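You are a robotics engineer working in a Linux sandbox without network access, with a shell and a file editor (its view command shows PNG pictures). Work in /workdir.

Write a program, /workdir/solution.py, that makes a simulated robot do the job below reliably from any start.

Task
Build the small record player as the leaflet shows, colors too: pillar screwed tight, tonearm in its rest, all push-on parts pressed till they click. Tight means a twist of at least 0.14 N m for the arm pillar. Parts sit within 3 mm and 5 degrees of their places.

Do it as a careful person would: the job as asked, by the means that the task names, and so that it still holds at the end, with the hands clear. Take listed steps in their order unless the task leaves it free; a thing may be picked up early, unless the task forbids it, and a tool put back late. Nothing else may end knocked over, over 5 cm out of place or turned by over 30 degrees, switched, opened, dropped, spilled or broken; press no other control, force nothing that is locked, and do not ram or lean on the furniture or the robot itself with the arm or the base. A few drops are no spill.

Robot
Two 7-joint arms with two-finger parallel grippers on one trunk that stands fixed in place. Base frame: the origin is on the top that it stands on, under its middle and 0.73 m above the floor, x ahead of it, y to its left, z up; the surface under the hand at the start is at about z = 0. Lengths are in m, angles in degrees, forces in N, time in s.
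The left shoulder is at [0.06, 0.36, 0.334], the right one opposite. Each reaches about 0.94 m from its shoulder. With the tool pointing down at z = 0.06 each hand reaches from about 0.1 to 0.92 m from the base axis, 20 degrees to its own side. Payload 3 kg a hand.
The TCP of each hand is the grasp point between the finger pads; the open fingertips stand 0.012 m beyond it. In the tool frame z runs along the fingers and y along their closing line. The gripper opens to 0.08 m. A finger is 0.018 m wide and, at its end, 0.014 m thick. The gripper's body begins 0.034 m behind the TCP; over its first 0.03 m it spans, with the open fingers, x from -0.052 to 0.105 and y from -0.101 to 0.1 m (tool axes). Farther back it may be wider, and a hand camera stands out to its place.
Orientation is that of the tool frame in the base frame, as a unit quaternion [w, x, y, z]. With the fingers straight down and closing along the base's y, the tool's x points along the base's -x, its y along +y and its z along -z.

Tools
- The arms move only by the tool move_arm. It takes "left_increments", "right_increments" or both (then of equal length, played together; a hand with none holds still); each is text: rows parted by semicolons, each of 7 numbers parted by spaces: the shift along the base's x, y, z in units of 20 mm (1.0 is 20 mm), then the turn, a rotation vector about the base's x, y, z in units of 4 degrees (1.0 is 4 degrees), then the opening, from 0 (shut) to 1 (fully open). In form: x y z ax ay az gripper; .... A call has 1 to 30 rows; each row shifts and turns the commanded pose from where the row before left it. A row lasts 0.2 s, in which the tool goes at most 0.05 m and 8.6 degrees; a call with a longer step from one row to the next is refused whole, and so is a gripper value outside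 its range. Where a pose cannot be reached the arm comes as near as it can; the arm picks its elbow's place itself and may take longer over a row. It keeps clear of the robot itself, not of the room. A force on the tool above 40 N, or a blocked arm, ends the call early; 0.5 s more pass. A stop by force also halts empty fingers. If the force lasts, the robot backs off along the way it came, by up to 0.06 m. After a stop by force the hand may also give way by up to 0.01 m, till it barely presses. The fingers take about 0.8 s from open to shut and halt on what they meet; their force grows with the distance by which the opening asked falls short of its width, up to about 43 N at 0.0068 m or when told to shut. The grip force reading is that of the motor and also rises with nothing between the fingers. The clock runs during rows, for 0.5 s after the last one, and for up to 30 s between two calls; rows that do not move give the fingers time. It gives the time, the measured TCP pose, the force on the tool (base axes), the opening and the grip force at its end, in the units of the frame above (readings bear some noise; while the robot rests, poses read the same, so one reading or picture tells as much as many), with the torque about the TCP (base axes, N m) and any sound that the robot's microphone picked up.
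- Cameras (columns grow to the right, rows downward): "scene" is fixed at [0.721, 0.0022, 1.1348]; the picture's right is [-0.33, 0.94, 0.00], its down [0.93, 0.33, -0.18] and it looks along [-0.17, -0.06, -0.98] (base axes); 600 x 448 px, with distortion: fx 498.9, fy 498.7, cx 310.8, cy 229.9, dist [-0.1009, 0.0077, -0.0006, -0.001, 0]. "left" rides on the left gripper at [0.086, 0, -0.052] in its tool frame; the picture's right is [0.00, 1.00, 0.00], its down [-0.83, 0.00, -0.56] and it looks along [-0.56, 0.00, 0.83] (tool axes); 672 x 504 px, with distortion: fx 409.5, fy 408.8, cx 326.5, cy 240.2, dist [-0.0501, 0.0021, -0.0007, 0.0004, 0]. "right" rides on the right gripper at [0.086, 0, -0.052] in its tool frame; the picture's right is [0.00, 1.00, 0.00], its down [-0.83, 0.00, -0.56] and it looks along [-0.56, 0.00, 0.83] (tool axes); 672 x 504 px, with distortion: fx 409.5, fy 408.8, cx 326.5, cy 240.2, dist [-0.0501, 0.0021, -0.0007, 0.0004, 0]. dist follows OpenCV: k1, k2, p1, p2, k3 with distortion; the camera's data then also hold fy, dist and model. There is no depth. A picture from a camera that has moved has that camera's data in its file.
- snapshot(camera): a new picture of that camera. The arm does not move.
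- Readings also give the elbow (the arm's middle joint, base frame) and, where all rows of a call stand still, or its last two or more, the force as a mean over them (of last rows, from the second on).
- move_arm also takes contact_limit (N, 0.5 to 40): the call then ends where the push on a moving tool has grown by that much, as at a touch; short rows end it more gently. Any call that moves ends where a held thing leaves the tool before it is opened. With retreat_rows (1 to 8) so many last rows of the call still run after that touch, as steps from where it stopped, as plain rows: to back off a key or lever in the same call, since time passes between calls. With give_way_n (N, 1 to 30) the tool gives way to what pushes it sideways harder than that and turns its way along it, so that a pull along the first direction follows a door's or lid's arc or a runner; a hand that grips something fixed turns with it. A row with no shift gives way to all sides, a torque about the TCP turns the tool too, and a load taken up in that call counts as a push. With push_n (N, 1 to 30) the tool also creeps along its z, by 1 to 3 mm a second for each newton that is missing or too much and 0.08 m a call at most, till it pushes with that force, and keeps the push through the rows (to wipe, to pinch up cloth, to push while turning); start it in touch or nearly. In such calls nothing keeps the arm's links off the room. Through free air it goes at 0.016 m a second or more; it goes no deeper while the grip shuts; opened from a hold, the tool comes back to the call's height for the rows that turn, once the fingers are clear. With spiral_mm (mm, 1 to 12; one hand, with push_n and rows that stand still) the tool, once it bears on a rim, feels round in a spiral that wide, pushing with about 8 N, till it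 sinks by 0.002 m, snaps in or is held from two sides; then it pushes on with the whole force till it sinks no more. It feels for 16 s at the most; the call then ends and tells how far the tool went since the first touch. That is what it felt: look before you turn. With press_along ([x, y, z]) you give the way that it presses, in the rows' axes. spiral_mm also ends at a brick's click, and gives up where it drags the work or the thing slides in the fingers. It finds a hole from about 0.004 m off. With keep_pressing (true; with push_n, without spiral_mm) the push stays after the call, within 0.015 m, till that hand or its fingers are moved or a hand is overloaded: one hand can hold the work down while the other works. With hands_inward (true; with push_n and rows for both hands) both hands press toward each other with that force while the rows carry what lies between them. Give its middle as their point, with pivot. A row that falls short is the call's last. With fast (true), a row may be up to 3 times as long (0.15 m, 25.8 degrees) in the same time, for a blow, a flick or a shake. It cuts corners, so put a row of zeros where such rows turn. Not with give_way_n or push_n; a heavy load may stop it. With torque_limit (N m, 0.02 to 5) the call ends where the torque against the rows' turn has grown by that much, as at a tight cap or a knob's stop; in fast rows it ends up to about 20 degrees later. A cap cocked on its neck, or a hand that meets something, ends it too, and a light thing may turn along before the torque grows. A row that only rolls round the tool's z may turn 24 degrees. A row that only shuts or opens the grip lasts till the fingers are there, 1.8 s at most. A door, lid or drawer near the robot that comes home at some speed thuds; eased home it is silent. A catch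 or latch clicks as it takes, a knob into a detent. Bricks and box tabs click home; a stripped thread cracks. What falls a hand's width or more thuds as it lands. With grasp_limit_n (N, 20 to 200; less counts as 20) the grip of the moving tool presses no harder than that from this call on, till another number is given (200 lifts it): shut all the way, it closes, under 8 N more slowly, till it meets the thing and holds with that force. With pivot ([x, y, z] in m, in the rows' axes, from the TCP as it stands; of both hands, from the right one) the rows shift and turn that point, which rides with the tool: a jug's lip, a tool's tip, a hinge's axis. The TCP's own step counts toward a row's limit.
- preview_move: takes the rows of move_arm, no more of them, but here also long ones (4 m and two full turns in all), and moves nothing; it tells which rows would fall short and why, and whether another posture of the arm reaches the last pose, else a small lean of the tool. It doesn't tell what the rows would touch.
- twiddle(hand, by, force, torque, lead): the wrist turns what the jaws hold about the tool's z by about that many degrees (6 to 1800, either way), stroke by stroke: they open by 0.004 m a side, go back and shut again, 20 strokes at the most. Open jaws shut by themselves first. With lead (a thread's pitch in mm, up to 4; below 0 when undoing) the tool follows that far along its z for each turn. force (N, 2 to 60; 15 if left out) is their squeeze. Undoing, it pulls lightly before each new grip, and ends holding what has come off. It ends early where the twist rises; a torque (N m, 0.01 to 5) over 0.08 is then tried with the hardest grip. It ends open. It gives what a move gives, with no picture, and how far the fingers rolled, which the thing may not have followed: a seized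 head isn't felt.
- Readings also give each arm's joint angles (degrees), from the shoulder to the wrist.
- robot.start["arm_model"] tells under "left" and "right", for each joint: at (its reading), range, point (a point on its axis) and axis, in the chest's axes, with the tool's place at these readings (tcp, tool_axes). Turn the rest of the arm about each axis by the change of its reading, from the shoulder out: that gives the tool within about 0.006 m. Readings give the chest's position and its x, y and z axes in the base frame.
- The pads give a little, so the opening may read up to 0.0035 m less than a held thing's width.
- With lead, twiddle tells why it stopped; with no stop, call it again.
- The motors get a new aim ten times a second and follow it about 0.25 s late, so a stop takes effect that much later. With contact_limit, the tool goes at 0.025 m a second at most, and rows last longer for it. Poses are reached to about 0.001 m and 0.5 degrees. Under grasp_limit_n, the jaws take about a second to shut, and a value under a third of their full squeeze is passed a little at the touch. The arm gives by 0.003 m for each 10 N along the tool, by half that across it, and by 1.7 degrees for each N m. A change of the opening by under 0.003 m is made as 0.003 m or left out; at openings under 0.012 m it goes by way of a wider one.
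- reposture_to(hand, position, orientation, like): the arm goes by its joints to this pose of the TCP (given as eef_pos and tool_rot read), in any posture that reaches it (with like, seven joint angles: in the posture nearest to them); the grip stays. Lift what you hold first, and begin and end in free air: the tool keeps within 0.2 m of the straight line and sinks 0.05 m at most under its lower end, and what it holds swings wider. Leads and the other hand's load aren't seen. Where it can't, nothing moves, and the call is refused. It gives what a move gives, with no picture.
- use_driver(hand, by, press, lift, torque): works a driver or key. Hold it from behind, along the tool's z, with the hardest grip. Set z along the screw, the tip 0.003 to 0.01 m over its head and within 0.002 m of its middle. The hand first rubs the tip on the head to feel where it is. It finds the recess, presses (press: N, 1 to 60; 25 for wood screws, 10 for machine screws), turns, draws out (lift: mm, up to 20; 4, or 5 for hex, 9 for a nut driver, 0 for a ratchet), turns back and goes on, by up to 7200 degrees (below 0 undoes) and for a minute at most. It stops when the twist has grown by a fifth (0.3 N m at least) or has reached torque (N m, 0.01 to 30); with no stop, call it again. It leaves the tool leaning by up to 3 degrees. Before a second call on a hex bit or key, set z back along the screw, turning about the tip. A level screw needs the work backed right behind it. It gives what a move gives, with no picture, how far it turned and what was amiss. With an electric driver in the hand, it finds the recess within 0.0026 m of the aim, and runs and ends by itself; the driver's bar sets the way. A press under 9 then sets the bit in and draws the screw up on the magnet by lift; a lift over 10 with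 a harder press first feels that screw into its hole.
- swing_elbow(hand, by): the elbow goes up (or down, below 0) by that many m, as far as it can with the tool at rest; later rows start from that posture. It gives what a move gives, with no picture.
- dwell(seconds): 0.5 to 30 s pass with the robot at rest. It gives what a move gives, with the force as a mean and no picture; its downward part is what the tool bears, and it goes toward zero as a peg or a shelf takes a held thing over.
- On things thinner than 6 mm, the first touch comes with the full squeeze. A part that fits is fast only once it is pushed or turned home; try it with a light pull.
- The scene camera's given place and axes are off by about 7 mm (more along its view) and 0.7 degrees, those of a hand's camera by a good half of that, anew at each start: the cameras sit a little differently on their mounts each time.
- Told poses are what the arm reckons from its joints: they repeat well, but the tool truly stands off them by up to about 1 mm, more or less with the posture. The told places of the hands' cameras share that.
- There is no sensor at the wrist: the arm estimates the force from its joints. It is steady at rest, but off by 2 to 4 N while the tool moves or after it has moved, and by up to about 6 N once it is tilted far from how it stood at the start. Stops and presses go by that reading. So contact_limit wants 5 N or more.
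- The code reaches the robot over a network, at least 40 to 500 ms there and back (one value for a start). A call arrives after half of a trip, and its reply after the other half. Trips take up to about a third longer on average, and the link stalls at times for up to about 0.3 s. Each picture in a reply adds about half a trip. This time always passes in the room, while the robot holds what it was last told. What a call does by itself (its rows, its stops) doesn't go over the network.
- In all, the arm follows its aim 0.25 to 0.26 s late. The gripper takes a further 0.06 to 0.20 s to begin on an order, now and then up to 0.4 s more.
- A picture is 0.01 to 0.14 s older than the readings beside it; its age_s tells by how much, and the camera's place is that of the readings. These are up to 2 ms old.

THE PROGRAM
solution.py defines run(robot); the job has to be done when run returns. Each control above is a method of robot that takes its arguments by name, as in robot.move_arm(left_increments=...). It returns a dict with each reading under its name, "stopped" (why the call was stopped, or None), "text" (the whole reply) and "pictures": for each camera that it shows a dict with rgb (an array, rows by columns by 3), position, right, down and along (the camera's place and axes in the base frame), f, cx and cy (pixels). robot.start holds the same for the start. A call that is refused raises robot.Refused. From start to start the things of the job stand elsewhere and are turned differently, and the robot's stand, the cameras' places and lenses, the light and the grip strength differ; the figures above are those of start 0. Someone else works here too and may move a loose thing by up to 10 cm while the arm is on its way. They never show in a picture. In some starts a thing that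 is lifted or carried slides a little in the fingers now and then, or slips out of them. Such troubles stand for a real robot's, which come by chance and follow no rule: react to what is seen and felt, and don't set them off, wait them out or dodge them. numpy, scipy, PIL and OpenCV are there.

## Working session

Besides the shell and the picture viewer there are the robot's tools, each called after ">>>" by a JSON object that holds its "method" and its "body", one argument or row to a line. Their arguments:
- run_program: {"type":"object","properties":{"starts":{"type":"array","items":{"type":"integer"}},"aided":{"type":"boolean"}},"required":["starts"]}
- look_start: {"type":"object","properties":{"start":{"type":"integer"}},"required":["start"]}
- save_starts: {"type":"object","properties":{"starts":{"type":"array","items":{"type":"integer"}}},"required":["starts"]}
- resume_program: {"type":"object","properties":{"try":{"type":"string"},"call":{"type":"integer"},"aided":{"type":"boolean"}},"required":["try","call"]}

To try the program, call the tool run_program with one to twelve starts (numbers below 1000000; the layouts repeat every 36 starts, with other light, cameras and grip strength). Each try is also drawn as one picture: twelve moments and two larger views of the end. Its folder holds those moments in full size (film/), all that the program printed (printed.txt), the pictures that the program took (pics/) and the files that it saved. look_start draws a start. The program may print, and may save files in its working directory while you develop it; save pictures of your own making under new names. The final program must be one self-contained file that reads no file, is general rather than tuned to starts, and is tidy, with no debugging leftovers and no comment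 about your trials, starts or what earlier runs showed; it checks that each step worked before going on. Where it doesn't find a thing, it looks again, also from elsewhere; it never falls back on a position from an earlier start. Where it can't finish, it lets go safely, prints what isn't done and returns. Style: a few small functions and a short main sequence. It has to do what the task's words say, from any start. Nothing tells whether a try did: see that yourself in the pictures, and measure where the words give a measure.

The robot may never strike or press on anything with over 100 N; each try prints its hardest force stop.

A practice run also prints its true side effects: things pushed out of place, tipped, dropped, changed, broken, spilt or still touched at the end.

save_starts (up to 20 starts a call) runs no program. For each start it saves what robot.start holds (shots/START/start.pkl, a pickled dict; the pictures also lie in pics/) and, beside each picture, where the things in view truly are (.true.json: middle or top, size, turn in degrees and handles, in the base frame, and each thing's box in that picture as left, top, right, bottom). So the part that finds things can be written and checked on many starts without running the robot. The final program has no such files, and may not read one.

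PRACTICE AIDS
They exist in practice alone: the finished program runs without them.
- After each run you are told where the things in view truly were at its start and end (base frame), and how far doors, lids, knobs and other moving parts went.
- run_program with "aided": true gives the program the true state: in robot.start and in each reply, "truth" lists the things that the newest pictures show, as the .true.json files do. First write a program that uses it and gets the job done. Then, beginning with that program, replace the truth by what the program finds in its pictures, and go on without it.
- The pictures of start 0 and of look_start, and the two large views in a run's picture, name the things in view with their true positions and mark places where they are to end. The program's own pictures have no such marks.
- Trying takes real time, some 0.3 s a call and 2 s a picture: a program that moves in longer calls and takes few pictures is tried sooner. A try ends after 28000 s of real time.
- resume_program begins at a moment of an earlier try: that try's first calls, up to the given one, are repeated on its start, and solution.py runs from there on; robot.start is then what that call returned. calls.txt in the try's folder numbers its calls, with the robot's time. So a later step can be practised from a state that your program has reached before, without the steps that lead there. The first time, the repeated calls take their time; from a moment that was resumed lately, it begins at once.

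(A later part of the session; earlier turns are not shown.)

>>> {"method": "run_program", "body": {
  "starts": [304,361,350,295,39,343,345,347,349,351],
  "aided": true
}}

```text
start 304: the program ran to its end; ended at 879 s after 416 calls; force stops 0; side effects: none; picture: runs/047_start304/film.png
truly, at the start (base frame, m): idler wheel middle [0.693, -0.275, 0.014], turned 179.0 degrees; bearing bush middle [0.663, -0.442, 0.02], turned -98.0 degrees; player platter middle [0.436, -0.437, 0.031], turned -92.0 degrees; record weight middle [0.568, -0.377, 0.018], turned -5.0 degrees; kit tonearm middle [0.459, 0.173, 0.02], turned 82.0 degrees; counterweight middle [0.673, 0.199, 0.016], turned -51.0 degrees; speaker unit middle [0.506, 0.309, 0.019], turned 164.0 degrees; idler cap middle [0.663, -0.496, 0.014], turned 132.0 degrees; arm pillar middle [0.698, 0.114, 0.023], turned 116.0 degrees; arm rest middle [0.562, 0.292, 0.017], turned 118.0 degrees; pivot cap middle [0.709, 0.268, 0.016], turned -149.0 degrees; speaker grille middle [0.543, 0.386, 0.009], turned -6.0 degrees; ribbed knob middle [0.572, 0.117, 0.019], turned -109.0 degrees; ribbed knob middle [0.706, -0.082, 0.019], turned 132.0 degrees; player plinth middle [0.516, -0.1, 0.058], turned 90.0 degrees; brown project board middle [0.531, -0.1, 0.012], turned 90.0 degrees
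truly, at the end (base frame, m): idler wheel middle [0.693, -0.275, 0.014], turned 179.0 degrees; bearing bush middle [0.663, -0.442, 0.02], turned -98.0 degrees; player platter middle [0.436, -0.437, 0.031], turned -92.0 degrees; record weight middle [0.568, -0.377, 0.018], turned -4.0 degrees; kit tonearm middle [0.504, -0.044, 0.086], turned 90.0 degrees; counterweight middle [0.673, 0.199, 0.016], turned -51.0 degrees; speaker unit middle [0.506, 0.309, 0.019], turned 165.0 degrees; motor pulley middle [0.424, -0.297, 0.016], turned 153.0 degrees; idler cap middle [0.663, -0.496, 0.014], turned 132.0 degrees; arm pillar middle [0.46, -0.044, 0.073], turned 0.0 degrees; arm rest middle [0.535, -0.044, 0.061], turned 90.0 degrees; pivot cap middle [0.709, 0.268, 0.016], turned -149.0 degrees; speaker grille middle [0.543, 0.386, 0.009], turned -6.0 degrees; ribbed knob middle [0.572, 0.117, 0.019], turned -109.0 degrees; ribbed knob middle [0.706, -0.082, 0.019], turned 132.0 degrees; player plinth middle [0.515, -0.1, 0.058], turned 90.0 degrees
not built: ['bearing bush', 'motor pulley', 'idler wheel', 'idler cap', 'platter', 'record weight', 'counterweight', 'pivot cap', 'speaker', 'orange knob', 'white knob', 'grille']

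start 361: the program ran to its end; ended at 814 s after 374 calls; force stops 1, the hardest at 40 N; side effects: none; picture: runs/047_start361/film.png
truly, at the start (base frame, m): idler wheel middle [0.526, -0.315, 0.014], turned 10.0 degrees; bearing bush middle [0.36, -0.149, 0.02], turned 79.0 degrees; player platter middle [0.354, -0.441, 0.029], turned -7.0 degrees; record weight middle [0.511, -0.419, 0.018], turned -92.0 degrees; kit tonearm middle [0.411, 0.159, 0.02], turned 100.0 degrees; speaker unit middle [0.619, 0.218, 0.022], turned 80.0 degrees; motor pulley middle [0.658, -0.512, 0.01], turned -82.0 degrees; idler cap middle [0.652, -0.064, 0.014], turned -21.0 degrees; arm pillar middle [0.385, -0.071, 0.023], turned 113.0 degrees; pivot cap middle [0.372, 0.057, 0.016], turned 44.0 degrees; ribbed knob middle [0.589, 0.106, 0.019], turned 169.0 degrees; ribbed knob middle [0.677, 0.12, 0.019], turned 24.0 degrees; player plinth middle [0.516, -0.1, 0.058], turned 90.0 degrees; brown project board middle [0.531, -0.1, 0.012], turned 90.0 degrees; toy fish middle [0.553, -0.565, 0.013], turned 175.0 degrees; address label middle [0.41, -0.61, 0.077], turned 90.0 degrees
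truly, at the end (base frame, m): idler wheel middle [0.526, -0.315, 0.014], turned 10.0 degrees; bearing bush middle [0.36, -0.149, 0.02], turned 79.0 degrees; player platter middle [0.354, -0.441, 0.029], turned -7.0 degrees; record weight middle [0.511, -0.419, 0.018], turned -92.0 degrees; kit tonearm middle [0.503, -0.044, 0.086], turned 91.0 degrees; counterweight middle [0.49, 0.241, 0.016], turned 90.0 degrees; speaker unit middle [0.619, 0.218, 0.022], turned 79.0 degrees; motor pulley middle [0.658, -0.512, 0.01], turned -82.0 degrees; idler cap middle [0.652, -0.064, 0.014], turned -21.0 degrees; arm pillar middle [0.461, -0.044, 0.073], turned -132.0 degrees; arm rest middle [0.536, -0.044, 0.061], turned 90.0 degrees; pivot cap middle [0.372, 0.057, 0.016], turned 44.0 degrees; speaker grille middle [0.494, 0.34, 0.009], turned 32.0 degrees; ribbed knob middle [0.589, 0.106, 0.019], turned 169.0 degrees; ribbed knob middle [0.677, 0.12, 0.019], turned 24.0 degrees; player plinth middle [0.516, -0.1, 0.058], turned 90.0 degrees
not built: ['bearing bush', 'motor pulley', 'idler wheel', 'idler cap', 'platter', 'record weight', 'counterweight', 'pivot cap', 'speaker', 'orange knob', 'white knob', 'grille']

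start 350: the program ran to its end; ended at 1198 s after 560 calls; force stops 0; side effects: none; picture: runs/047_start350/film.png
truly, at the start (base frame, m): idler wheel middle [0.581, -0.358, 0.014], turned 121.0 degrees; bearing bush middle [0.626, -0.226, 0.02], turned 162.0 degrees; player platter middle [0.439, -0.297, 0.031], turned 90.0 degrees; record weight middle [0.697, -0.084, 0.018], turned -135.0 degrees; kit tonearm middle [0.447, 0.222, 0.02], turned 90.0 degrees; counterweight middle [0.668, 0.45, 0.007], turned 106.0 degrees; speaker unit middle [0.555, 0.479, 0.013], turned -24.0 degrees; motor pulley middle [0.641, -0.434, 0.009], turned 97.0 degrees; idler cap middle [0.698, -0.234, 0.014], turned 41.0 degrees; arm pillar middle [0.677, 0.084, 0.023], turned -89.0 degrees; arm rest middle [0.421, 0.289, 0.017], turned 147.0 degrees; pivot cap middle [0.659, 0.16, 0.016], turned 59.0 degrees; speaker grille middle [0.5, 0.368, 0.018], turned 158.0 degrees; ribbed knob middle [0.606, 0.202, 0.019], turned -162.0 degrees; ribbed knob middle [0.712, 0.184, 0.019], turned -157.0 degrees; player plinth middle [0.516, 0.0, 0.058], turned 90.0 degrees
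truly, at the end (base frame, m): idler wheel middle [0.581, -0.358, 0.014], turned 121.0 degrees; bearing bush middle [0.626, -0.226, 0.02], turned 162.0 degrees; player platter middle [0.439, -0.297, 0.031], turned 90.0 degrees; record weight middle [0.697, -0.084, 0.018], turned -135.0 degrees; kit tonearm middle [0.504, 0.055, 0.086], turned 90.0 degrees; counterweight middle [0.668, 0.45, 0.007], turned 106.0 degrees; speaker unit middle [0.555, 0.479, 0.013], turned -24.0 degrees; motor pulley middle [0.641, -0.434, 0.009], turned 97.0 degrees; idler cap middle [0.698, -0.234, 0.014], turned 41.0 degrees; arm pillar middle [0.461, 0.056, 0.073], turned -42.0 degrees; arm rest middle [0.536, 0.056, 0.061], turned -90.0 degrees; pivot cap middle [0.659, 0.16, 0.016], turned 59.0 degrees; speaker grille middle [0.5, 0.368, 0.018], turned 158.0 degrees; ribbed knob middle [0.606, 0.202, 0.019], turned -162.0 degrees; ribbed knob middle [0.712, 0.184, 0.019], turned -157.0 degrees; player plinth middle [0.516, 0.0, 0.058], turned 90.0 degrees
not built: ['bearing bush', 'motor pulley', 'idler wheel', 'idler cap', 'platter', 'record weight', 'counterweight', 'pivot cap', 'speaker', 'orange knob', 'white knob', 'grille']

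start 295: the program ran to its end; ended at 749 s after 347 calls; force stops 0; side effects: none; picture: runs/047_start295/film.png
truly, at the start (base frame, m): idler wheel middle [0.658, -0.29, 0.014], turned 90.0 degrees; bearing bush middle [0.366, -0.056, 0.02], turned 37.0 degrees; player platter middle [0.439, -0.297, 0.031], turned 90.0 degrees; record weight middle [0.646, -0.385, 0.018], turned -9.0 degrees; kit tonearm middle [0.447, 0.222, 0.02], turned 90.0 degrees; counterweight middle [0.694, 0.307, 0.016], turned -8.0 degrees; speaker unit middle [0.549, 0.48, 0.013], turned -176.0 degrees; motor pulley middle [0.567, -0.36, 0.016], turned -155.0 degrees; idler cap middle [0.652, -0.124, 0.014], turned -165.0 degrees; arm pillar middle [0.685, 0.115, 0.023], turned 162.0 degrees; arm rest middle [0.416, 0.398, 0.017], turned 147.0 degrees; pivot cap middle [0.666, 0.186, 0.016], turned 137.0 degrees; speaker grille middle [0.696, 0.383, 0.018], turned -179.0 degrees; ribbed knob middle [0.645, 0.084, 0.019], turned -115.0 degrees; ribbed knob middle [0.603, 0.261, 0.019], turned 175.0 degrees; player plinth middle [0.516, 0.0, 0.058], turned 90.0 degrees
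truly, at the end (base frame, m): idler wheel middle [0.658, -0.29, 0.014], turned 90.0 degrees; bearing bush middle [0.366, -0.056, 0.02], turned 37.0 degrees; player platter middle [0.439, -0.297, 0.031], turned 90.0 degrees; record weight middle [0.646, -0.385, 0.018], turned -9.0 degrees; kit tonearm middle [0.503, 0.056, 0.086], turned 90.0 degrees; counterweight middle [0.694, 0.307, 0.016], turned -8.0 degrees; speaker unit middle [0.549, 0.48, 0.013], turned -176.0 degrees; motor pulley middle [0.567, -0.36, 0.016], turned -155.0 degrees; idler cap middle [0.652, -0.124, 0.014], turned -165.0 degrees; arm pillar middle [0.46, 0.056, 0.073], turned 43.0 degrees; arm rest middle [0.535, 0.056, 0.061], turned -89.0 degrees; pivot cap middle [0.666, 0.186, 0.016], turned 137.0 degrees; speaker grille middle [0.696, 0.383, 0.018], turned -179.0 degrees; ribbed knob middle [0.645, 0.084, 0.019], turned -115.0 degrees; ribbed knob middle [0.603, 0.261, 0.019], turned 175.0 degrees; player plinth middle [0.515, 0.0, 0.058], turned 90.0 degrees
not built: ['bearing bush', 'motor pulley', 'idler wheel', 'idler cap', 'platter', 'record weight', 'counterweight', 'pivot cap', 'speaker', 'orange knob', 'white knob', 'grille']

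start 39: the program ran to its end; ended at 949 s after 397 calls; force stops 0; side effects: none; picture: runs/047_start39/film.png
truly, at the start (base frame, m): idler wheel middle [0.699, -0.377, 0.014], turned -38.0 degrees; bearing bush middle [0.579, -0.263, 0.02], turned -168.0 degrees; player platter middle [0.439, -0.297, 0.031], turned 90.0 degrees; record weight middle [0.705, -0.159, 0.018], turned -90.0 degrees; kit tonearm middle [0.447, 0.222, 0.02], turned 90.0 degrees; counterweight middle [0.323, 0.38, 0.007], turned -109.0 degrees; speaker unit middle [0.503, 0.412, 0.018], turned 174.0 degrees; motor pulley middle [0.645, -0.188, 0.016], turned -65.0 degrees; idler cap middle [0.354, -0.15, 0.014], turned 25.0 degrees; arm pillar middle [0.655, 0.011, 0.023], turned 122.0 degrees; arm rest middle [0.33, 0.31, 0.009], turned 88.0 degrees; pivot cap middle [0.66, 0.223, 0.016], turned -64.0 degrees; speaker grille middle [0.527, 0.314, 0.018], turned -166.0 degrees; ribbed knob middle [0.565, 0.207, 0.019], turned -36.0 degrees; ribbed knob middle [0.332, 0.242, 0.01], turned -20.0 degrees; player plinth middle [0.516, 0.0, 0.058], turned 90.0 degrees
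truly, at the end (base frame, m): idler wheel middle [0.699, -0.377, 0.014], turned -38.0 degrees; bearing bush middle [0.579, -0.263, 0.02], turned -168.0 degrees; player platter middle [0.439, -0.297, 0.031], turned 90.0 degrees; record weight middle [0.705, -0.159, 0.018], turned -90.0 degrees; kit tonearm middle [0.504, 0.057, 0.086], turned 91.0 degrees; counterweight middle [0.323, 0.38, 0.007], turned -109.0 degrees; speaker unit middle [0.503, 0.413, 0.018], turned 174.0 degrees; motor pulley middle [0.643, -0.189, 0.016], turned -153.0 degrees; idler cap middle [0.354, -0.15, 0.014], turned 25.0 degrees; arm pillar middle [0.46, 0.056, 0.073], turned -117.0 degrees; arm rest middle [0.535, 0.056, 0.061], turned -90.0 degrees; pivot cap middle [0.66, 0.223, 0.016], turned -64.0 degrees; speaker grille middle [0.527, 0.314, 0.018], turned -166.0 degrees; ribbed knob middle [0.565, 0.207, 0.019], turned -36.0 degrees; ribbed knob middle [0.332, 0.242, 0.01], turned -20.0 degrees; player plinth middle [0.515, 0.0, 0.058], turned 90.0 degrees
not built: ['bearing bush', 'motor pulley', 'idler wheel', 'idler cap', 'platter', 'record weight', 'counterweight', 'pivot cap', 'speaker', 'orange knob', 'white knob', 'grille']

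start 343: the program ran to its end; ended at 1100 s after 476 calls; force stops 0; side effects: none; picture: runs/047_start343/film.png
truly, at the start (base frame, m): idler wheel middle [0.698, -0.313, 0.014], turned -172.0 degrees; bearing bush middle [0.658, 0.018, 0.02], turned -103.0 degrees; player platter middle [0.439, -0.297, 0.031], turned 90.0 degrees; record weight middle [0.622, -0.36, 0.018], turned 33.0 degrees; kit tonearm middle [0.378, 0.063, 0.02], turned -7.0 degrees; counterweight middle [0.633, 0.358, 0.016], turned -161.0 degrees; speaker unit middle [0.419, 0.386, 0.022], turned -80.0 degrees; motor pulley middle [0.582, -0.249, 0.016], turned -168.0 degrees; idler cap middle [0.68, -0.1, 0.014], turned -149.0 degrees; arm pillar middle [0.699, 0.093, 0.023], turned 149.0 degrees; pivot cap middle [0.681, 0.286, 0.016], turned 135.0 degrees; speaker grille middle [0.521, 0.479, 0.009], turned 45.0 degrees; ribbed knob middle [0.537, 0.241, 0.019], turned -10.0 degrees; ribbed knob middle [0.713, 0.35, 0.019], turned -39.0 degrees; player plinth middle [0.516, 0.0, 0.058], turned 90.0 degrees; brown project board middle [0.531, 0.0, 0.012], turned 90.0 degrees
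truly, at the end (base frame, m): idler wheel middle [0.698, -0.313, 0.014], turned -172.0 degrees; bearing bush middle [0.658, 0.018, 0.02], turned -103.0 degrees; player platter middle [0.463, -0.315, 0.031], turned 90.0 degrees; record weight middle [0.622, -0.36, 0.018], turned 33.0 degrees; kit tonearm middle [0.504, 0.056, 0.086], turned 90.0 degrees; counterweight middle [0.633, 0.358, 0.016], turned -161.0 degrees; speaker unit middle [0.419, 0.386, 0.022], turned -80.0 degrees; motor pulley middle [0.582, -0.249, 0.016], turned -168.0 degrees; idler cap middle [0.68, -0.1, 0.014], turned -149.0 degrees; arm pillar middle [0.461, 0.056, 0.073], turned 6.0 degrees; arm rest middle [0.536, 0.056, 0.061], turned -91.0 degrees; pivot cap middle [0.681, 0.286, 0.016], turned 135.0 degrees; speaker grille middle [0.521, 0.479, 0.009], turned 45.0 degrees; ribbed knob middle [0.537, 0.241, 0.019], turned -10.0 degrees; ribbed knob middle [0.713, 0.35, 0.019], turned -39.0 degrees; player plinth middle [0.516, 0.0, 0.058], turned 90.0 degrees
not built: ['bearing bush', 'motor pulley', 'idler wheel', 'idler cap', 'platter', 'record weight', 'counterweight', 'pivot cap', 'speaker', 'orange knob', 'white knob', 'grille']

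start 345: the program ran to its end; ended at 1577 s after 687 calls; force stops 0; side effects: none; picture: runs/047_start345/film.png
truly, at the start (base frame, m): idler wheel middle [0.628, -0.171, 0.014], turned 94.0 degrees; bearing bush middle [0.758, -0.1, 0.02], turned -1.0 degrees; player platter middle [0.489, -0.247, 0.031], turned 90.0 degrees; record weight middle [0.742, -0.324, 0.018], turned -30.0 degrees; kit tonearm middle [0.423, -0.026, 0.02], turned 12.0 degrees; counterweight middle [0.687, 0.43, 0.016], turned 34.0 degrees; speaker unit middle [0.406, 0.459, 0.019], turned -147.0 degrees; motor pulley middle [0.646, -0.338, 0.016], turned -166.0 degrees; idler cap middle [0.665, -0.286, 0.014], turned -145.0 degrees; arm pillar middle [0.446, 0.276, 0.023], turned -143.0 degrees; arm rest middle [0.382, 0.345, 0.012], turned 54.0 degrees; pivot cap middle [0.757, 0.238, 0.016], turned -5.0 degrees; speaker grille middle [0.544, 0.474, 0.014], turned -136.0 degrees; ribbed knob middle [0.571, 0.26, 0.019], turned -43.0 degrees; ribbed knob middle [0.746, 0.29, 0.019], turned 102.0 degrees; player plinth middle [0.566, 0.05, 0.058], turned 90.0 degrees
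truly, at the end (base frame, m): idler wheel middle [0.628, -0.171, 0.014], turned 94.0 degrees; bearing bush middle [0.758, -0.1, 0.02], turned -1.0 degrees; player platter middle [0.489, -0.247, 0.031], turned 90.0 degrees; record weight middle [0.742, -0.324, 0.018], turned -30.0 degrees; kit tonearm middle [0.553, 0.106, 0.086], turned 91.0 degrees; counterweight middle [0.687, 0.43, 0.016], turned 34.0 degrees; speaker unit middle [0.406, 0.459, 0.019], turned -148.0 degrees; motor pulley middle [0.646, -0.338, 0.016], turned -166.0 degrees; idler cap middle [0.665, -0.286, 0.014], turned -145.0 degrees; arm pillar middle [0.51, 0.106, 0.073], turned -60.0 degrees; arm rest middle [0.585, 0.106, 0.061], turned -90.0 degrees; pivot cap middle [0.757, 0.238, 0.016], turned -5.0 degrees; speaker grille middle [0.544, 0.474, 0.014], turned -136.0 degrees; ribbed knob middle [0.571, 0.26, 0.019], turned -43.0 degrees; ribbed knob middle [0.746, 0.29, 0.019], turned 102.0 degrees; player plinth middle [0.565, 0.05, 0.058], turned 90.0 degrees
not built: ['bearing bush', 'motor pulley', 'idler wheel', 'idler cap', 'platter', 'record weight', 'counterweight', 'pivot cap', 'speaker', 'orange knob', 'white knob', 'grille']

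start 347: the program ran to its end; ended at 1001 s after 448 calls; force stops 0; side effects: none; picture: runs/047_start347/film.png
truly, at the start (base frame, m): idler wheel middle [0.715, -0.054, 0.014], turned -87.0 degrees; bearing bush middle [0.621, -0.28, 0.02], turned 107.0 degrees; player platter middle [0.489, -0.197, 0.031], turned 90.0 degrees; record weight middle [0.672, -0.275, 0.018], turned -3.0 degrees; kit tonearm middle [0.497, 0.322, 0.02], turned 90.0 degrees; counterweight middle [0.598, 0.425, 0.016], turned 132.0 degrees; speaker unit middle [0.7, 0.573, 0.013], turned -87.0 degrees; motor pulley middle [0.742, -0.29, 0.016], turned -82.0 degrees; idler cap middle [0.748, -0.117, 0.014], turned -141.0 degrees; arm pillar middle [0.427, 0.18, 0.023], turned -165.0 degrees; arm rest middle [0.647, 0.417, 0.017], turned 130.0 degrees; pivot cap middle [0.673, 0.372, 0.016], turned 39.0 degrees; speaker grille middle [0.377, 0.407, 0.014], turned 137.0 degrees; ribbed knob middle [0.641, 0.32, 0.019], turned 90.0 degrees; ribbed knob middle [0.702, 0.139, 0.019], turned 24.0 degrees; player plinth middle [0.566, 0.1, 0.058], turned 90.0 degrees
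truly, at the end (base frame, m): idler wheel middle [0.715, -0.054, 0.014], turned -87.0 degrees; bearing bush middle [0.621, -0.28, 0.02], turned 107.0 degrees; player platter middle [0.489, -0.197, 0.031], turned 90.0 degrees; record weight middle [0.672, -0.275, 0.018], turned -3.0 degrees; kit tonearm middle [0.554, 0.156, 0.086], turned 90.0 degrees; counterweight middle [0.598, 0.425, 0.016], turned 132.0 degrees; speaker unit middle [0.7, 0.573, 0.013], turned -87.0 degrees; motor pulley middle [0.74, -0.29, 0.016], turned -171.0 degrees; idler cap middle [0.748, -0.117, 0.014], turned -141.0 degrees; arm pillar middle [0.511, 0.156, 0.073], turned 107.0 degrees; arm rest middle [0.586, 0.156, 0.061], turned 90.0 degrees; pivot cap middle [0.673, 0.372, 0.016], turned 39.0 degrees; speaker grille middle [0.376, 0.407, 0.014], turned 137.0 degrees; ribbed knob middle [0.641, 0.32, 0.019], turned 90.0 degrees; ribbed knob middle [0.702, 0.139, 0.019], turned 24.0 degrees; player plinth middle [0.566, 0.1, 0.058], turned 90.0 degrees
not built: ['bearing bush', 'motor pulley', 'idler wheel', 'idler cap', 'platter', 'record weight', 'counterweight', 'pivot cap', 'speaker', 'orange knob', 'white knob', 'grille']

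start 349: the program ran to its end; ended at 1324 s after 585 calls; force stops 0; side effects: none; picture: runs/047_start349/film.png
truly, at the start (base frame, m): idler wheel middle [0.652, -0.373, 0.014], turned 133.0 degrees; bearing bush middle [0.361, -0.18, 0.02], turned 86.0 degrees; player platter middle [0.439, -0.297, 0.031], turned 90.0 degrees; record weight middle [0.703, -0.286, 0.018], turned -119.0 degrees; kit tonearm middle [0.447, 0.222, 0.02], turned 90.0 degrees; counterweight middle [0.673, 0.375, 0.016], turned -124.0 degrees; speaker unit middle [0.555, 0.411, 0.019], turned 105.0 degrees; motor pulley middle [0.658, -0.089, 0.016], turned -89.0 degrees; idler cap middle [0.681, 0.066, 0.014], turned 50.0 degrees; arm pillar middle [0.702, -0.004, 0.022], turned -100.0 degrees; arm rest middle [0.56, 0.35, 0.017], turned -17.0 degrees; pivot cap middle [0.54, 0.27, 0.016], turned -133.0 degrees; speaker grille middle [0.474, 0.379, 0.018], turned -6.0 degrees; ribbed knob middle [0.652, 0.176, 0.019], turned 101.0 degrees; ribbed knob middle [0.681, 0.112, 0.019], turned 75.0 degrees; player plinth middle [0.516, 0.0, 0.058], turned 90.0 degrees
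truly, at the end (base frame, m): idler wheel middle [0.652, -0.373, 0.014], turned 133.0 degrees; bearing bush middle [0.361, -0.18, 0.02], turned 86.0 degrees; player platter middle [0.439, -0.297, 0.031], turned 90.0 degrees; record weight middle [0.703, -0.286, 0.018], turned -119.0 degrees; kit tonearm middle [0.504, 0.057, 0.086], turned 90.0 degrees; counterweight middle [0.673, 0.375, 0.016], turned -124.0 degrees; speaker unit middle [0.555, 0.411, 0.018], turned 105.0 degrees; motor pulley middle [0.658, -0.089, 0.016], turned -89.0 degrees; idler cap middle [0.681, 0.066, 0.014], turned 49.0 degrees; arm pillar middle [0.461, 0.056, 0.073], turned 21.0 degrees; arm rest middle [0.536, 0.056, 0.061], turned -91.0 degrees; pivot cap middle [0.54, 0.27, 0.016], turned -133.0 degrees; speaker grille middle [0.474, 0.379, 0.018], turned -6.0 degrees; ribbed knob middle [0.652, 0.176, 0.019], turned 101.0 degrees; ribbed knob middle [0.681, 0.112, 0.019], turned 75.0 degrees; player plinth middle [0.516, 0.0, 0.058], turned 90.0 degrees
not built: ['bearing bush', 'motor pulley', 'idler wheel', 'idler cap', 'platter', 'record weight', 'counterweight', 'pivot cap', 'speaker', 'orange knob', 'white knob', 'grille']

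start 351: the program ran to its end; ended at 1642 s after 701 calls; force stops 0; side effects: none; picture: runs/047_start351/film.png
truly, at the start (base frame, m): idler wheel middle [0.753, -0.037, 0.014], turned -126.0 degrees; bearing bush middle [0.439, -0.106, 0.02], turned -24.0 degrees; player platter middle [0.489, -0.247, 0.031], turned 90.0 degrees; record weight middle [0.747, -0.216, 0.018], turned -105.0 degrees; kit tonearm middle [0.432, 0.168, 0.02], turned -6.0 degrees; counterweight middle [0.587, 0.464, 0.007], turned 112.0 degrees; speaker unit middle [0.748, 0.462, 0.018], turned 33.0 degrees; motor pulley middle [0.693, -0.078, 0.016], turned -22.0 degrees; idler cap middle [0.708, -0.358, 0.009], turned -85.0 degrees; arm pillar middle [0.494, 0.285, 0.023], turned -52.0 degrees; arm rest middle [0.443, 0.41, 0.017], turned -102.0 degrees; pivot cap middle [0.63, 0.339, 0.016], turned -41.0 degrees; speaker grille middle [0.713, 0.365, 0.018], turned 45.0 degrees; ribbed knob middle [0.693, 0.207, 0.019], turned 9.0 degrees; ribbed knob middle [0.559, 0.298, 0.019], turned 105.0 degrees; small record player leaflet middle [0.261, 0.168, 0.133], turned 88.0 degrees
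truly, at the end (base frame, m): idler wheel middle [0.753, -0.037, 0.014], turned -126.0 degrees; player platter middle [0.489, -0.247, 0.031], turned 90.0 degrees; record weight middle [0.747, -0.216, 0.018], turned -105.0 degrees; kit tonearm middle [0.553, 0.106, 0.086], turned 91.0 degrees; counterweight middle [0.587, 0.464, 0.007], turned 112.0 degrees; speaker unit middle [0.748, 0.463, 0.018], turned 32.0 degrees; motor pulley middle [0.694, -0.076, 0.016], turned 50.0 degrees; idler cap middle [0.708, -0.358, 0.009], turned -85.0 degrees; arm pillar middle [0.51, 0.106, 0.073], turned -98.0 degrees; arm rest middle [0.585, 0.106, 0.061], turned -90.0 degrees; pivot cap middle [0.63, 0.339, 0.016], turned -41.0 degrees; speaker grille middle [0.713, 0.365, 0.018], turned 45.0 degrees; ribbed knob middle [0.693, 0.207, 0.019], turned 9.0 degrees; ribbed knob middle [0.559, 0.298, 0.019], turned 105.0 degrees; player plinth middle [0.566, 0.05, 0.058], turned 90.0 degrees; brown project board middle [0.581, 0.05, 0.012], turned 90.0 degrees
not built: ['bearing bush', 'motor pulley', 'idler wheel', 'idler cap', 'platter', 'record weight', 'counterweight', 'pivot cap', 'speaker', 'orange knob', 'white knob', 'grille']
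```

```bash
cd /workdir; for s in 304 361 350 295 39 343 345 347 349 351; do f=runs/047_start$s/log.txt; echo "##### $s  spirals $(grep -c spiral_mm $f)"; grep -E "^LAY|TROUBLE|PRINT|FAILED|AFTER JIG|leant|thud|Traceback" $f | sed -E 's/ +/ /g' | cut -c1-130; done
```

```text
##### 304  spirals 1
LAY 71 2 [583.4 -56.9 54.7] t90 y-90
AFTER JIG TRUE d[-0.3 -0.5 0.7] t0 y49.0
AFTER JIG TRUE d[-1.2 0.3 0.7] t0 y51.0
AFTER JIG TRUE d[-1. -0.4 0.7] t0 y110.0
AFTER JIG TRUE d[-1.3 -0.1 0.7] t0 y10.0
##### 361  spirals 0
LAY 5 3 None
AFTER JIG TRUE d[-0.2 0.6 0.7] t0 y-112.0
AFTER JIG TRUE d[-0.3 0.3 0.7] t0 y-179.0
AFTER JIG TRUE d[-1.1 -1.9 0.7] t0 y-160.0
##### 350  spirals 2
LAY 63 2 [625.8 -31.2 56.2] t90 y150
AFTER JIG TRUE d[1.1 0.3 0.3] t0 y-1.0
AFTER JIG TRUE d[-1.5 1.3 0.3] t0 y69.0
AFTER JIG TRUE d[1.5 0.2 0.3] t0 y-21.0
PRINT Trying again: the tonearm has moved
PRINT Trying again: the tonearm is not where it was
##### 295  spirals 2
LAY 66 2 None
AFTER JIG TRUE d[-0.2 0.6 0.3] t0 y-91.0
AFTER JIG TRUE d[ 0.6 -1.3 0.3] t0 y-113.0
AFTER JIG TRUE d[-0.2 0.6 0.3] t0 y-131.0
##### 39  spirals 1
LAY 64 3 [626.6 -31. 55.6] t90 y150
TROUBLE the fingers did not get the arm rest
AFTER JIG TRUE d[0.2 0.7 0.7] t0 y-98.0
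AFTER JIG TRUE d[ 1. -0.4 0.7] t0 y-84.0
##### 343  spirals 3
LAY 57 2 [ 563.4 -167.7 54.8] t90 y60
AFTER JIG TRUE d[0.2 0.7 0.9] t0 y168.0
AFTER JIG TRUE d[-0.8 1.8 0.9] t0 y-158.0
AFTER JIG TRUE d[1.2 0.5 0.9] t0 y-125.0
AFTER JIG TRUE d[-0.3 1.4 0.9] t0 y119.0
PRINT Trying again: the tonearm is not where it was
PRINT Trying again: the tonearm is not where it was
##### 345  spirals 1
LAY 57 2 None
AFTER JIG TRUE d[-0.2 1.3 -0.3] t0 y-38.0
AFTER JIG TRUE d[-0.3 1.1 -0.3] t0 y-34.0
AFTER JIG TRUE d[-0.1 -0.8 -0.3] t0 y-31.0
AFTER JIG TRUE d[-0.7 0.6 -0.3] t0 y-87.0
PRINT Trying again: the left arm did not get where it was sent: stopped (left hand): the held thing left the tool; the commanded p
PRINT Trying again: the tonearm is not where it was
PRINT Trying again: the left arm did not get where it was sent: stopped in row 4 (left hand): the held thing left the tool; the co
##### 347  spirals 1
LAY 60 2 [676. 69.3 57.1] t90 y150
AFTER JIG TRUE d[-0.4 -0.9 0.2] t0 y163.0
AFTER JIG TRUE d[ 1.5 -0.8 0.2] t0 y159.0
AFTER JIG TRUE d[-0.6 -0.1 0.2] t0 y-50.0
AFTER JIG TRUE d[0.6 1.1 0.2] t0 y-160.0
PRINT Trying again: the tonearm is not where it was
##### 349  spirals 3
LAY 64 2 [ 562.4 -167. 55.3] t90 y60
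AFTER JIG TRUE d[-0.8 0.7 -0.5] t0 y-29.0
AFTER JIG TRUE d[-1.7 0.5 -0.5] t0 y44.0
AFTER JIG TRUE d[ 0.1 0.8 -0.5] t0 y-19.0
AFTER JIG TRUE d[ 0.2 1.6 -0.5] t0 y-33.0
TROUBLE the left arm did not get where it was sent: stopped in row 3 (left hand): the held thing left the tool; the commanded pose
PRINT Trying again: the tonearm is not where it was
PRINT Trying again: the tonearm is not where it was
PRINT Trying again: the tonearm is not where it was
##### 351  spirals 4
LAY 4 2 None
AFTER JIG TRUE d[-1.5 0.6 0.3] t0 y-48.0
AFTER JIG TRUE d[-1.5 -0.3 0.3] t0 y-85.0
AFTER JIG TRUE d[-1.6 -1.4 0.3] t0 y-78.0
PRINT Trying again: the right arm did not get where it was sent: stopped in row 6 (right hand): the held thing left the tool; the 
PRINT Trying again: the right arm did not get where it was sent: stopped in row 6 (right hand): the held thing left the tool; the 
PRINT Trying again: the left arm did not get where it was sent: stopped in row 5 (left hand): the held thing left the tool; the co
PRINT Trying again: the arm pillar is not where it was
PRINT Trying again: the tonearm is not where it was
```

```bash
cd /workdir && for s in 304 350 39 343 347 349; do echo "##### $s"; W=170 ./lg 047_start$s "==== tonearm" | grep -E "^locate|^plan_for|PRINT|^survey|seat_error"; done
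```

```text
##### 304
locate fit 1.15 [582.9 -57.1 55.3] t90 y-90 TRUE d[1.4 0.3 -0.6] t90 y91.0
plan_for right step lean 42>48 room 14,12 worth 1.5 grasp [-32.1 -4.2 23.5] goal [571.8 -272.6 45.] t0 y61
locate fit 1.02 [571.7 -272. 44.9] t0 y61 TRUE d[0.4 0.1 0.6] t0 y151.0
plan_for right FINAL lean 0>0 room 22,8 worth 6.5 grasp [0. 0. 13.9] goal [459.8 -43.8 74.7] t0 y0
seat_error fit 1.16 [0.2 0.1 0.2][-0. 0.3 -0.4] TRUE d[0.9 -0.3 0.8] t0 y90.0
##### 350
locate fit 1.00 [434.9 93.3 56.3] t90 y-29 TRUE d[127.5 -64. -5.5] t90 y-30.0
plan_for right step lean 36>54 room 2,22 worth 2.2 grasp [-32.1 4.4 23.3] goal [616.5 -98.6 45.5] t0 y-121
PRINT Trying again: the tonearm has moved
locate fit 1.21 [625.8 -31.9 49.1] t91 y150 TRUE d[1.4 0.1 -1.] t90 y-30.0
plan_for left step lean 61>30 room 6,22 worth 2.6 grasp [-32. -0.5 22.8] goal [598.2 -92.6 45.5] t0 y-95
PRINT Trying again: the tonearm is not where it was
survey #478 plinth [515.6 -0.7 45.2] t0 y0 missing [] weak ['tonearm 0.86'] (86s)
locate fit 0.90 [594.9 -92.3 45.8] t3 y-99 TRUE d[0.2 0.5 0.3] t3 y-10.0
plan_for right step lean 31>30 room 22,22 worth 2.6 grasp [-32. -0.5 22.8] goal [613.7 -97.1 45.4] t0 y-117
locate fit 0.90 [613.4 -98.2 46.] t4 y-117 TRUE d[0.1 1.4 0.1] t4 y-27.0
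plan_for right step lean 10>12 room 22,22 worth 6.4 grasp [-2.5 0.7 15.] goal [624.8 -165.8 45.4] t0 y136
locate fit 1.16 [625.3 -167. 44.8] t0 y135 TRUE d[0.3 0.5 0.7] t0 y-135.0
plan_for right FINAL lean 0>0 room 22,8 worth 5.0 grasp [0. 0. 16.9] goal [460.5 55.3 75.1] t0 y0
seat_error fit 1.12 [0.1 -0.1 0.1][0. 0.3 -0.3] TRUE d[0.1 -0.2 0.4] t0 y90.0
##### 39
locate fit 1.13 [627.3 -30.9 49.7] t92 y150 TRUE d[0.8 1.1 -0.9] t90 y-30.0 (10s)
plan_for left step lean 32>60 room 22,12 worth 2.9 grasp [-31.8 4.6 21.7] goal [595.1 -177.7 45.1] t0 y92
locate fit 1.25 [597.2 -177.2 44.6] t0 y93 TRUE d[-0.1 -1. 0.9] t0 y-177.0
plan_for right FINAL lean 0>0 room 22,8 worth 6.5 grasp [0. 0. 13.9] goal [460.4 56.5 74.7] t0 y0
seat_error fit 1.15 [0.2 -0. -0.][0.9 0.3 0.7] TRUE d[0.4 0.5 0.8] t0 y91.0
##### 343
PRINT Trying again: the tonearm is not where it was
survey #409 plinth [515.8 -0.9 44.6] t0 y0 missing [] weak ['tonearm 0.79'] (64s)
locate fit 0.88 [564.8 -168.6 55.1] t94 y58 TRUE d[-0.3 -0.6 -0.6] t96 y0.0
plan_for right step lean 58>36 room 12,22 worth 2.7 grasp [-32. -0.2 24.] goal [618.1 -99.8 44.9] t0 y-124
PRINT Trying again: the tonearm is not where it was
locate fit 1.27 [602.2 -70.3 44.6] t0 y175 TRUE d[-0.1 -0.4 0.9] t0 y-95.0
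plan_for right FINAL lean 0>0 room 22,8 worth 5.8 grasp [0. 0. 15.4] goal [460.8 55.1 74.5] t0 y0
seat_error fit 1.18 [-0.2 0.1 0.4][0.6 0.3 0.1] TRUE d[-0.3 0.3 1.] t0 y90.0
##### 347
locate fit 1.25 [676.4 70.8 48.8] t91 y150 TRUE d[0.9 0.6 -0.5] t90 y-30.0
plan_for left step lean 56>36 room 12,22 worth 2.3 grasp [-32.2 1.8 22.6] goal [647.6 8. 45.] t0 y-95
locate fit 1.07 [646.7 7.9 45.4] t4 y-97 TRUE d[-0.4 0.6 0.8] t3 y-7.0 (10s)
plan_for left step lean 9>6 room 22,22 worth 6.6 grasp [2.1 0.9 15.] goal [637.8 7.8 45.] t0 y-82
PRINT Trying again: the tonearm is not where it was
locate fit 1.07 [636.6 9. 45.4] t4 y-76 TRUE d[-0.4 0.5 0.9] t3 y14.0
plan_for left FINAL lean 4>0 room 6,8 worth 6.5 grasp [0. 0. 13.9] goal [510.3 155.8 74.9] t0 y0
seat_error fit 1.22 [-0.2 -0.3 -0.2][-0.1 0.2 0.2] TRUE d[0.4 0.1 0.6] t0 y90.0
##### 349
PRINT Trying again: the tonearm is not where it was
survey #469 plinth [515. 0.5 45.5] t0 y-0 missing [] weak ['tonearm 0.78'] (73s)
PRINT Trying again: the tonearm is not where it was
survey #518 plinth [514.8 0.6 45.5] t0 y-0 missing [] weak ['motor pulley 0.86', 'tonearm 0.81'] (71s)
locate fit 0.87 [565. -168.2 55.7] t96 y57 TRUE d[1. -0.5 -0.8] t96 y0.0
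plan_for right step lean 67>30 room 12,22 worth 0.9 grasp [-31.9 1.5 25.5] goal [635.8 -131.2 45.3] t0 y-176
PRINT Trying again: the tonearm is not where it was
locate fit 1.23 [638.2 -114.4 40.1] t3 y155 TRUE d[0.3 -1.1 -0.7] t4 y-115.0
plan_for right FINAL lean 3>0 room 12,8 worth 3.5 grasp [0. 0. 19.9] goal [459.9 56.6 75.6] t0 y-0
seat_error fit 1.18 [0.2 0.2 -0.1][0.7 0.2 0.4] TRUE d[0.8 0.2 0.] t0 y90.0
```

```bash
cd /workdir && grep -B6 -A3 -E "above 40|force on the tool (rose|went|exceed)|overload" runs/047_start361/log.txt | sed -E 's/ +/ /g' | cut -c1-220 | head -30; echo; W=200 ./lg 047_start39 "cycle" | grep -B8 -A3 "TROUBLE"
```

```text
==== cycle 0
locate fit 1.08 [330.4 337.6 7.3] t88 y-2 TRUE d[0.6 0.4 0.8] t87 y88.0
plan_for right step lean 0>2 room 8,12 worth -8.6 grasp [4.9 14. 28.5] goal [561.4 -120.8 54.5] t90 y-0
 #80 r move {'cl': 9} p[334.6 309.2 23.2] w70.0 F[0.4 -0.4 1.4] Tz0.06 
TROUBLE the fingers did not get the arm rest
==== cycle 1
locate fit 1.06 [330.4 341.3 6.6] t87 y-1 TRUE d[0.4 0.7 1.] t87 y88.0
plan_for left step lean 20>3 room 6,6 worth -8.6 grasp [-2.7 7.4 28.1] goal [561.4 -120.8 55.5] t90 y-0
```

```bash
cd /workdir && grep -E "stopped" runs/047_start361/log.txt | grep -v "as much as was asked" | sed -E 's/ +/ /g' | cut -c1-260; W=190 ./lg 047_start361 "==== arm rest|==== arm pillar" | tail -42; W=200 ./lg 047_start39 "cycle" | head -24
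```

```text
 #326 r move {'contact_limit': 7} p[460.5 -44.1 74.2] w25.5 F[-0.7 -1.6 0. ] Tz0.12 stopped in row 10 (right hand): the force on the tool passed its limit at 40 N (the readings are from after the stop); the commanded pose is now the measured one
 #328 r twid {'by': 1800, 'force': 15, 'torque': 0.22, 'lead': 2.5} p[460.7 -44.3 69.4] w40.7 F[-0.4 -1.4 0.3] Tz0.01 fingers rolled: 31.0 / strokes: 2 / stopped: the twist at the wrist rose to the torque asked for
seen_in_hand v245 change [-0.3 -0.1 -0.][0.2 -0.4 -0.2] fit 0.89 TRUE d[0.3 0.3 0.7] t1 y90.0
slide 0.12
seen_in_hand v245 change [-0.5 -0.2 0.2][0.4 -0.2 -1.8] fit 0.89 TRUE d[-0.1 0.4 0.5] t1 y90.0
slide 0.26
refit 1 [-0.3 -0.4 0.][-0. 0. -0.]
insert to [536.4 -44.4 87.4]
 #247 l move {'cl': 7} p[536.2 -44.6 88.5] w18.5 F[-0.3 -0.8 4.4] Tz0.13 
 #248 l move {'cl': 16} p[536.7 -44.6 88.4] w18.5 F[-2.2 0.1 3.2] Tz-0.07 row 11: CONTACT
inserted: off [0.3 -0.2 1.] clicks 0 False
refit 4 [0.1 0.1 -0.][-0. 0. 0.]
seat_error fit 0.92 [0. 0.3 1.2][0.5 -0. -0.7] TRUE d[-0.6 0.2 1.4] t0 y90.0
 #263 l move {'cl': 7} p[536.4 -43.7 102.7] w8.8 F[-0.1 -1.7 2.3] Tz0.13 row 10: CONTACT
 #264 l move {'cl': 16} p[536.9 -44.7 102.5] w9.0 F[0. -1.8 3.2] Tz-0.02 row 12: CONTACT
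 #265 l move {'cl': 26} p[537. -44.9 101.4] w8.8 F[-1.4 0. 2.5] Tz-0.02 heard: snap / row 16: CONTACT
refit 4 [-0. -0. -0.][-0. 0. -0.]
seat_error fit 0.93 [0. 0.1 0.2][0.3 -0. -0.8] TRUE d[-0.6 0.3 0.4] t0 y89.0
==== arm pillar #275 wall 775
locate fit 1.18 [360. -82.7 22.4] t90 y15 TRUE d[-0.1 0.2 0.6] t90 y113.0
plan_for right step lean 12>78 room 6,12 worth 7.7 grasp [-8.9 -0. 23.7] goal [471.5 -245.2 44.6] t0 y90
 #292 r move {'cl': 9} p[381.6 -72.4 31.8] w40.9 F[-0.8 -0.4 0.2] Tz0.15 
seen_in_hand v294 change [3.7 -0.1 -2.][0.1 1.7 0.3] fit 0.31 TRUE d[-1.2 -0.7 -0.2] t90 y114.0
seen_in_hand v298 change [-3.1 0.4 1.2][-0.2 -1.8 -0.7] fit 1.04 TRUE d[-0. 1.6 -4.8] t0 y-98.0
slide 0.57
seen_in_hand v298 change [0.5 0.2 -0.8][-0.1 -0.1 -0.5] fit 1.04 TRUE d[-0. -0.4 -0.8] t0 y-98.0
slide 0.37
 #300 r move {'cl': 7} p[471.9 -254.5 69.5] w25.5 F[-7.4 -1.2 -2.6] Tz-0.66 
locate fit 0.96 [472.2 -245. 44.9] t0 y11 TRUE d[-0.2 0. 0.5] t0 y-97.0
plan_for right FINAL lean 0>0 room 22,22 worth 7.5 grasp [0. 0. 25.9] goal [461.6 -44.2 44.5] t0 y-30
 #318 r move {'cl': 9} p[472.6 -245.7 70.2] w40.9 F[-1.1 -1. -0.2] Tz0.06 
seen_in_hand v320 change [-0.1 0. 0.4][-0.1 -1.3 0.] fit 1.00 TRUE d[0. -1.1 0.2] t0 y-97.0
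seen_in_hand v324 change [1.1 -0. -0.1][0. 2.2 -0.] fit 0.91 TRUE d[-0.5 -0.2 0.6] t0 y-138.0
slide 0.38
seen_in_hand v324 change [1. -0. 0.3][0. 0.9 -0.] fit 0.91 TRUE d[-0.9 -0.4 0.1] t0 y-138.0
slide 0.71
refit 1 [-0.1 0.7 0.][-0. 0. 0.]
insert to [461.1 -43.8 69.8]
 #326 r move {'cl': 7} p[460.5 -44.1 74.2] w25.5 F[-0.7 -1.6 0.] Tz0.12 row 10: the force on the tool passed its limit at 40 N (the readings are from after the stop)
 #327 r twid {'by': 1800, 'force': 15, 'torque': 0.22, 'lead': 2.5} p[460.8 -44. 69.7] w39.8 F[-1.1 -1.3 -1.1] Tz0.12 fingers rolled: 1030.0 / strokes: 7
 #328 r twid {'by': 1800, 'force': 15, 'torque': 0.22, 'lead': 2.5} p[460.7 -44.3 69.4] w40.7 F[-0.4 -1.4 0.3] Tz0.01 fingers rolled: 31.0 / strokes: 2 / stopped: the twist at the wrist rose
inserted: off [-0.4 -0.5 -0.4] clicks 0 True
refit 4 [-0.5 -0.1 -0.][0. -0. 0.1]
seat_error fit 1.06 [-0.2 0.1 1.2][0.3 0.4 1.3] TRUE d[0.1 -0.3 0.8] t0 y-132.0
==== cycle 0
locate fit 1.08 [330.4 337.6 7.3] t88 y-2 TRUE d[0.6 0.4 0.8] t87 y88.0
plan_for right step lean 0>2 room 8,12 worth -8.6 grasp [4.9 14. 28.5] goal [561.4 -120.8 54.5] t90 y-0
 #80 r move {'cl': 9} p[334.6 309.2 23.2] w70.0 F[0.4 -0.4 1.4] Tz0.06 
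TROUBLE the fingers did not get the arm rest
==== cycle 1
locate fit 1.06 [330.4 341.3 6.6] t87 y-1 TRUE d[0.4 0.7 1.] t87 y88.0
plan_for left step lean 20>3 room 6,6 worth -8.6 grasp [-2.7 7.4 28.1] goal [561.4 -120.8 55.5] t90 y-0
 #99 l move {'cl': 9} p[327.4 312.9 15.1] w71.0 F[0.7 1.3 1.1] Tz0.15 
seen_in_hand v101 change [-1.4 -0. 0.2][-0. 0.7 0.1] fit 0.73 TRUE d[0.1 0.8 1.] t87 y88.0
seen_in_hand v105 change [0. -0. -0.1][-0.1 0.7 -0.2] fit 1.20 TRUE d[0.4 0.6 0.8] t90 y180.0
slide 0.08
seen_in_hand v105 change [-1.3 -0. 0.][-0.1 1.3 -0.1] fit 1.20 TRUE d[-1. 0.6 0.6] t90 y180.0
slide 0.73
 #107 l move {'cl': 7} p[556.9 -149.5 61.2] w55.4 F[-0.4 1. 0.] Tz0.03 
==== cycle 2
locate fit 1.02 [562.9 -121.2 52.6] t88 y2 TRUE d[0.2 0.1 0.4] t88 y92.0
plan_for right step lean 34>54 room 6,12 worth 8.2 grasp [0.8 6.4 30.7] goal [396.4 319.6 10.3] t0 y-180
 #126 r move {'cl': 9} p[564.6 -151.7 59.8] w30.7 F[2.1 -1.1 1.7] Tz0.30 
seen_in_hand v128 change [0.6 -2.1 0.2][0. 1.3 5.1] fit 0.75 TRUE d[0. -0.1 0.6] t87 y91.0
seen_in_hand v132 change [6.2 0. -2.7][-0. 1.6 -0.4] fit 0.83 TRUE d[-0. 0.5 0.6] t1 y-98.0
slide 0.87
seen_in_hand v132 change [-0.2 -2.2 0.5][0.1 -0. 5.2] fit 0.81 TRUE d[-0.2 0.3 0.9] t1 y-98.0
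slide 1.09
```

```bash
cd /workdir && ./mk final && cp solution.py final_v8.py && rm -rf src_v8 && cp -r src src_v8 && awk 'length>150' solution.py | wc -l
```

```text
1416 solution.py
0
```

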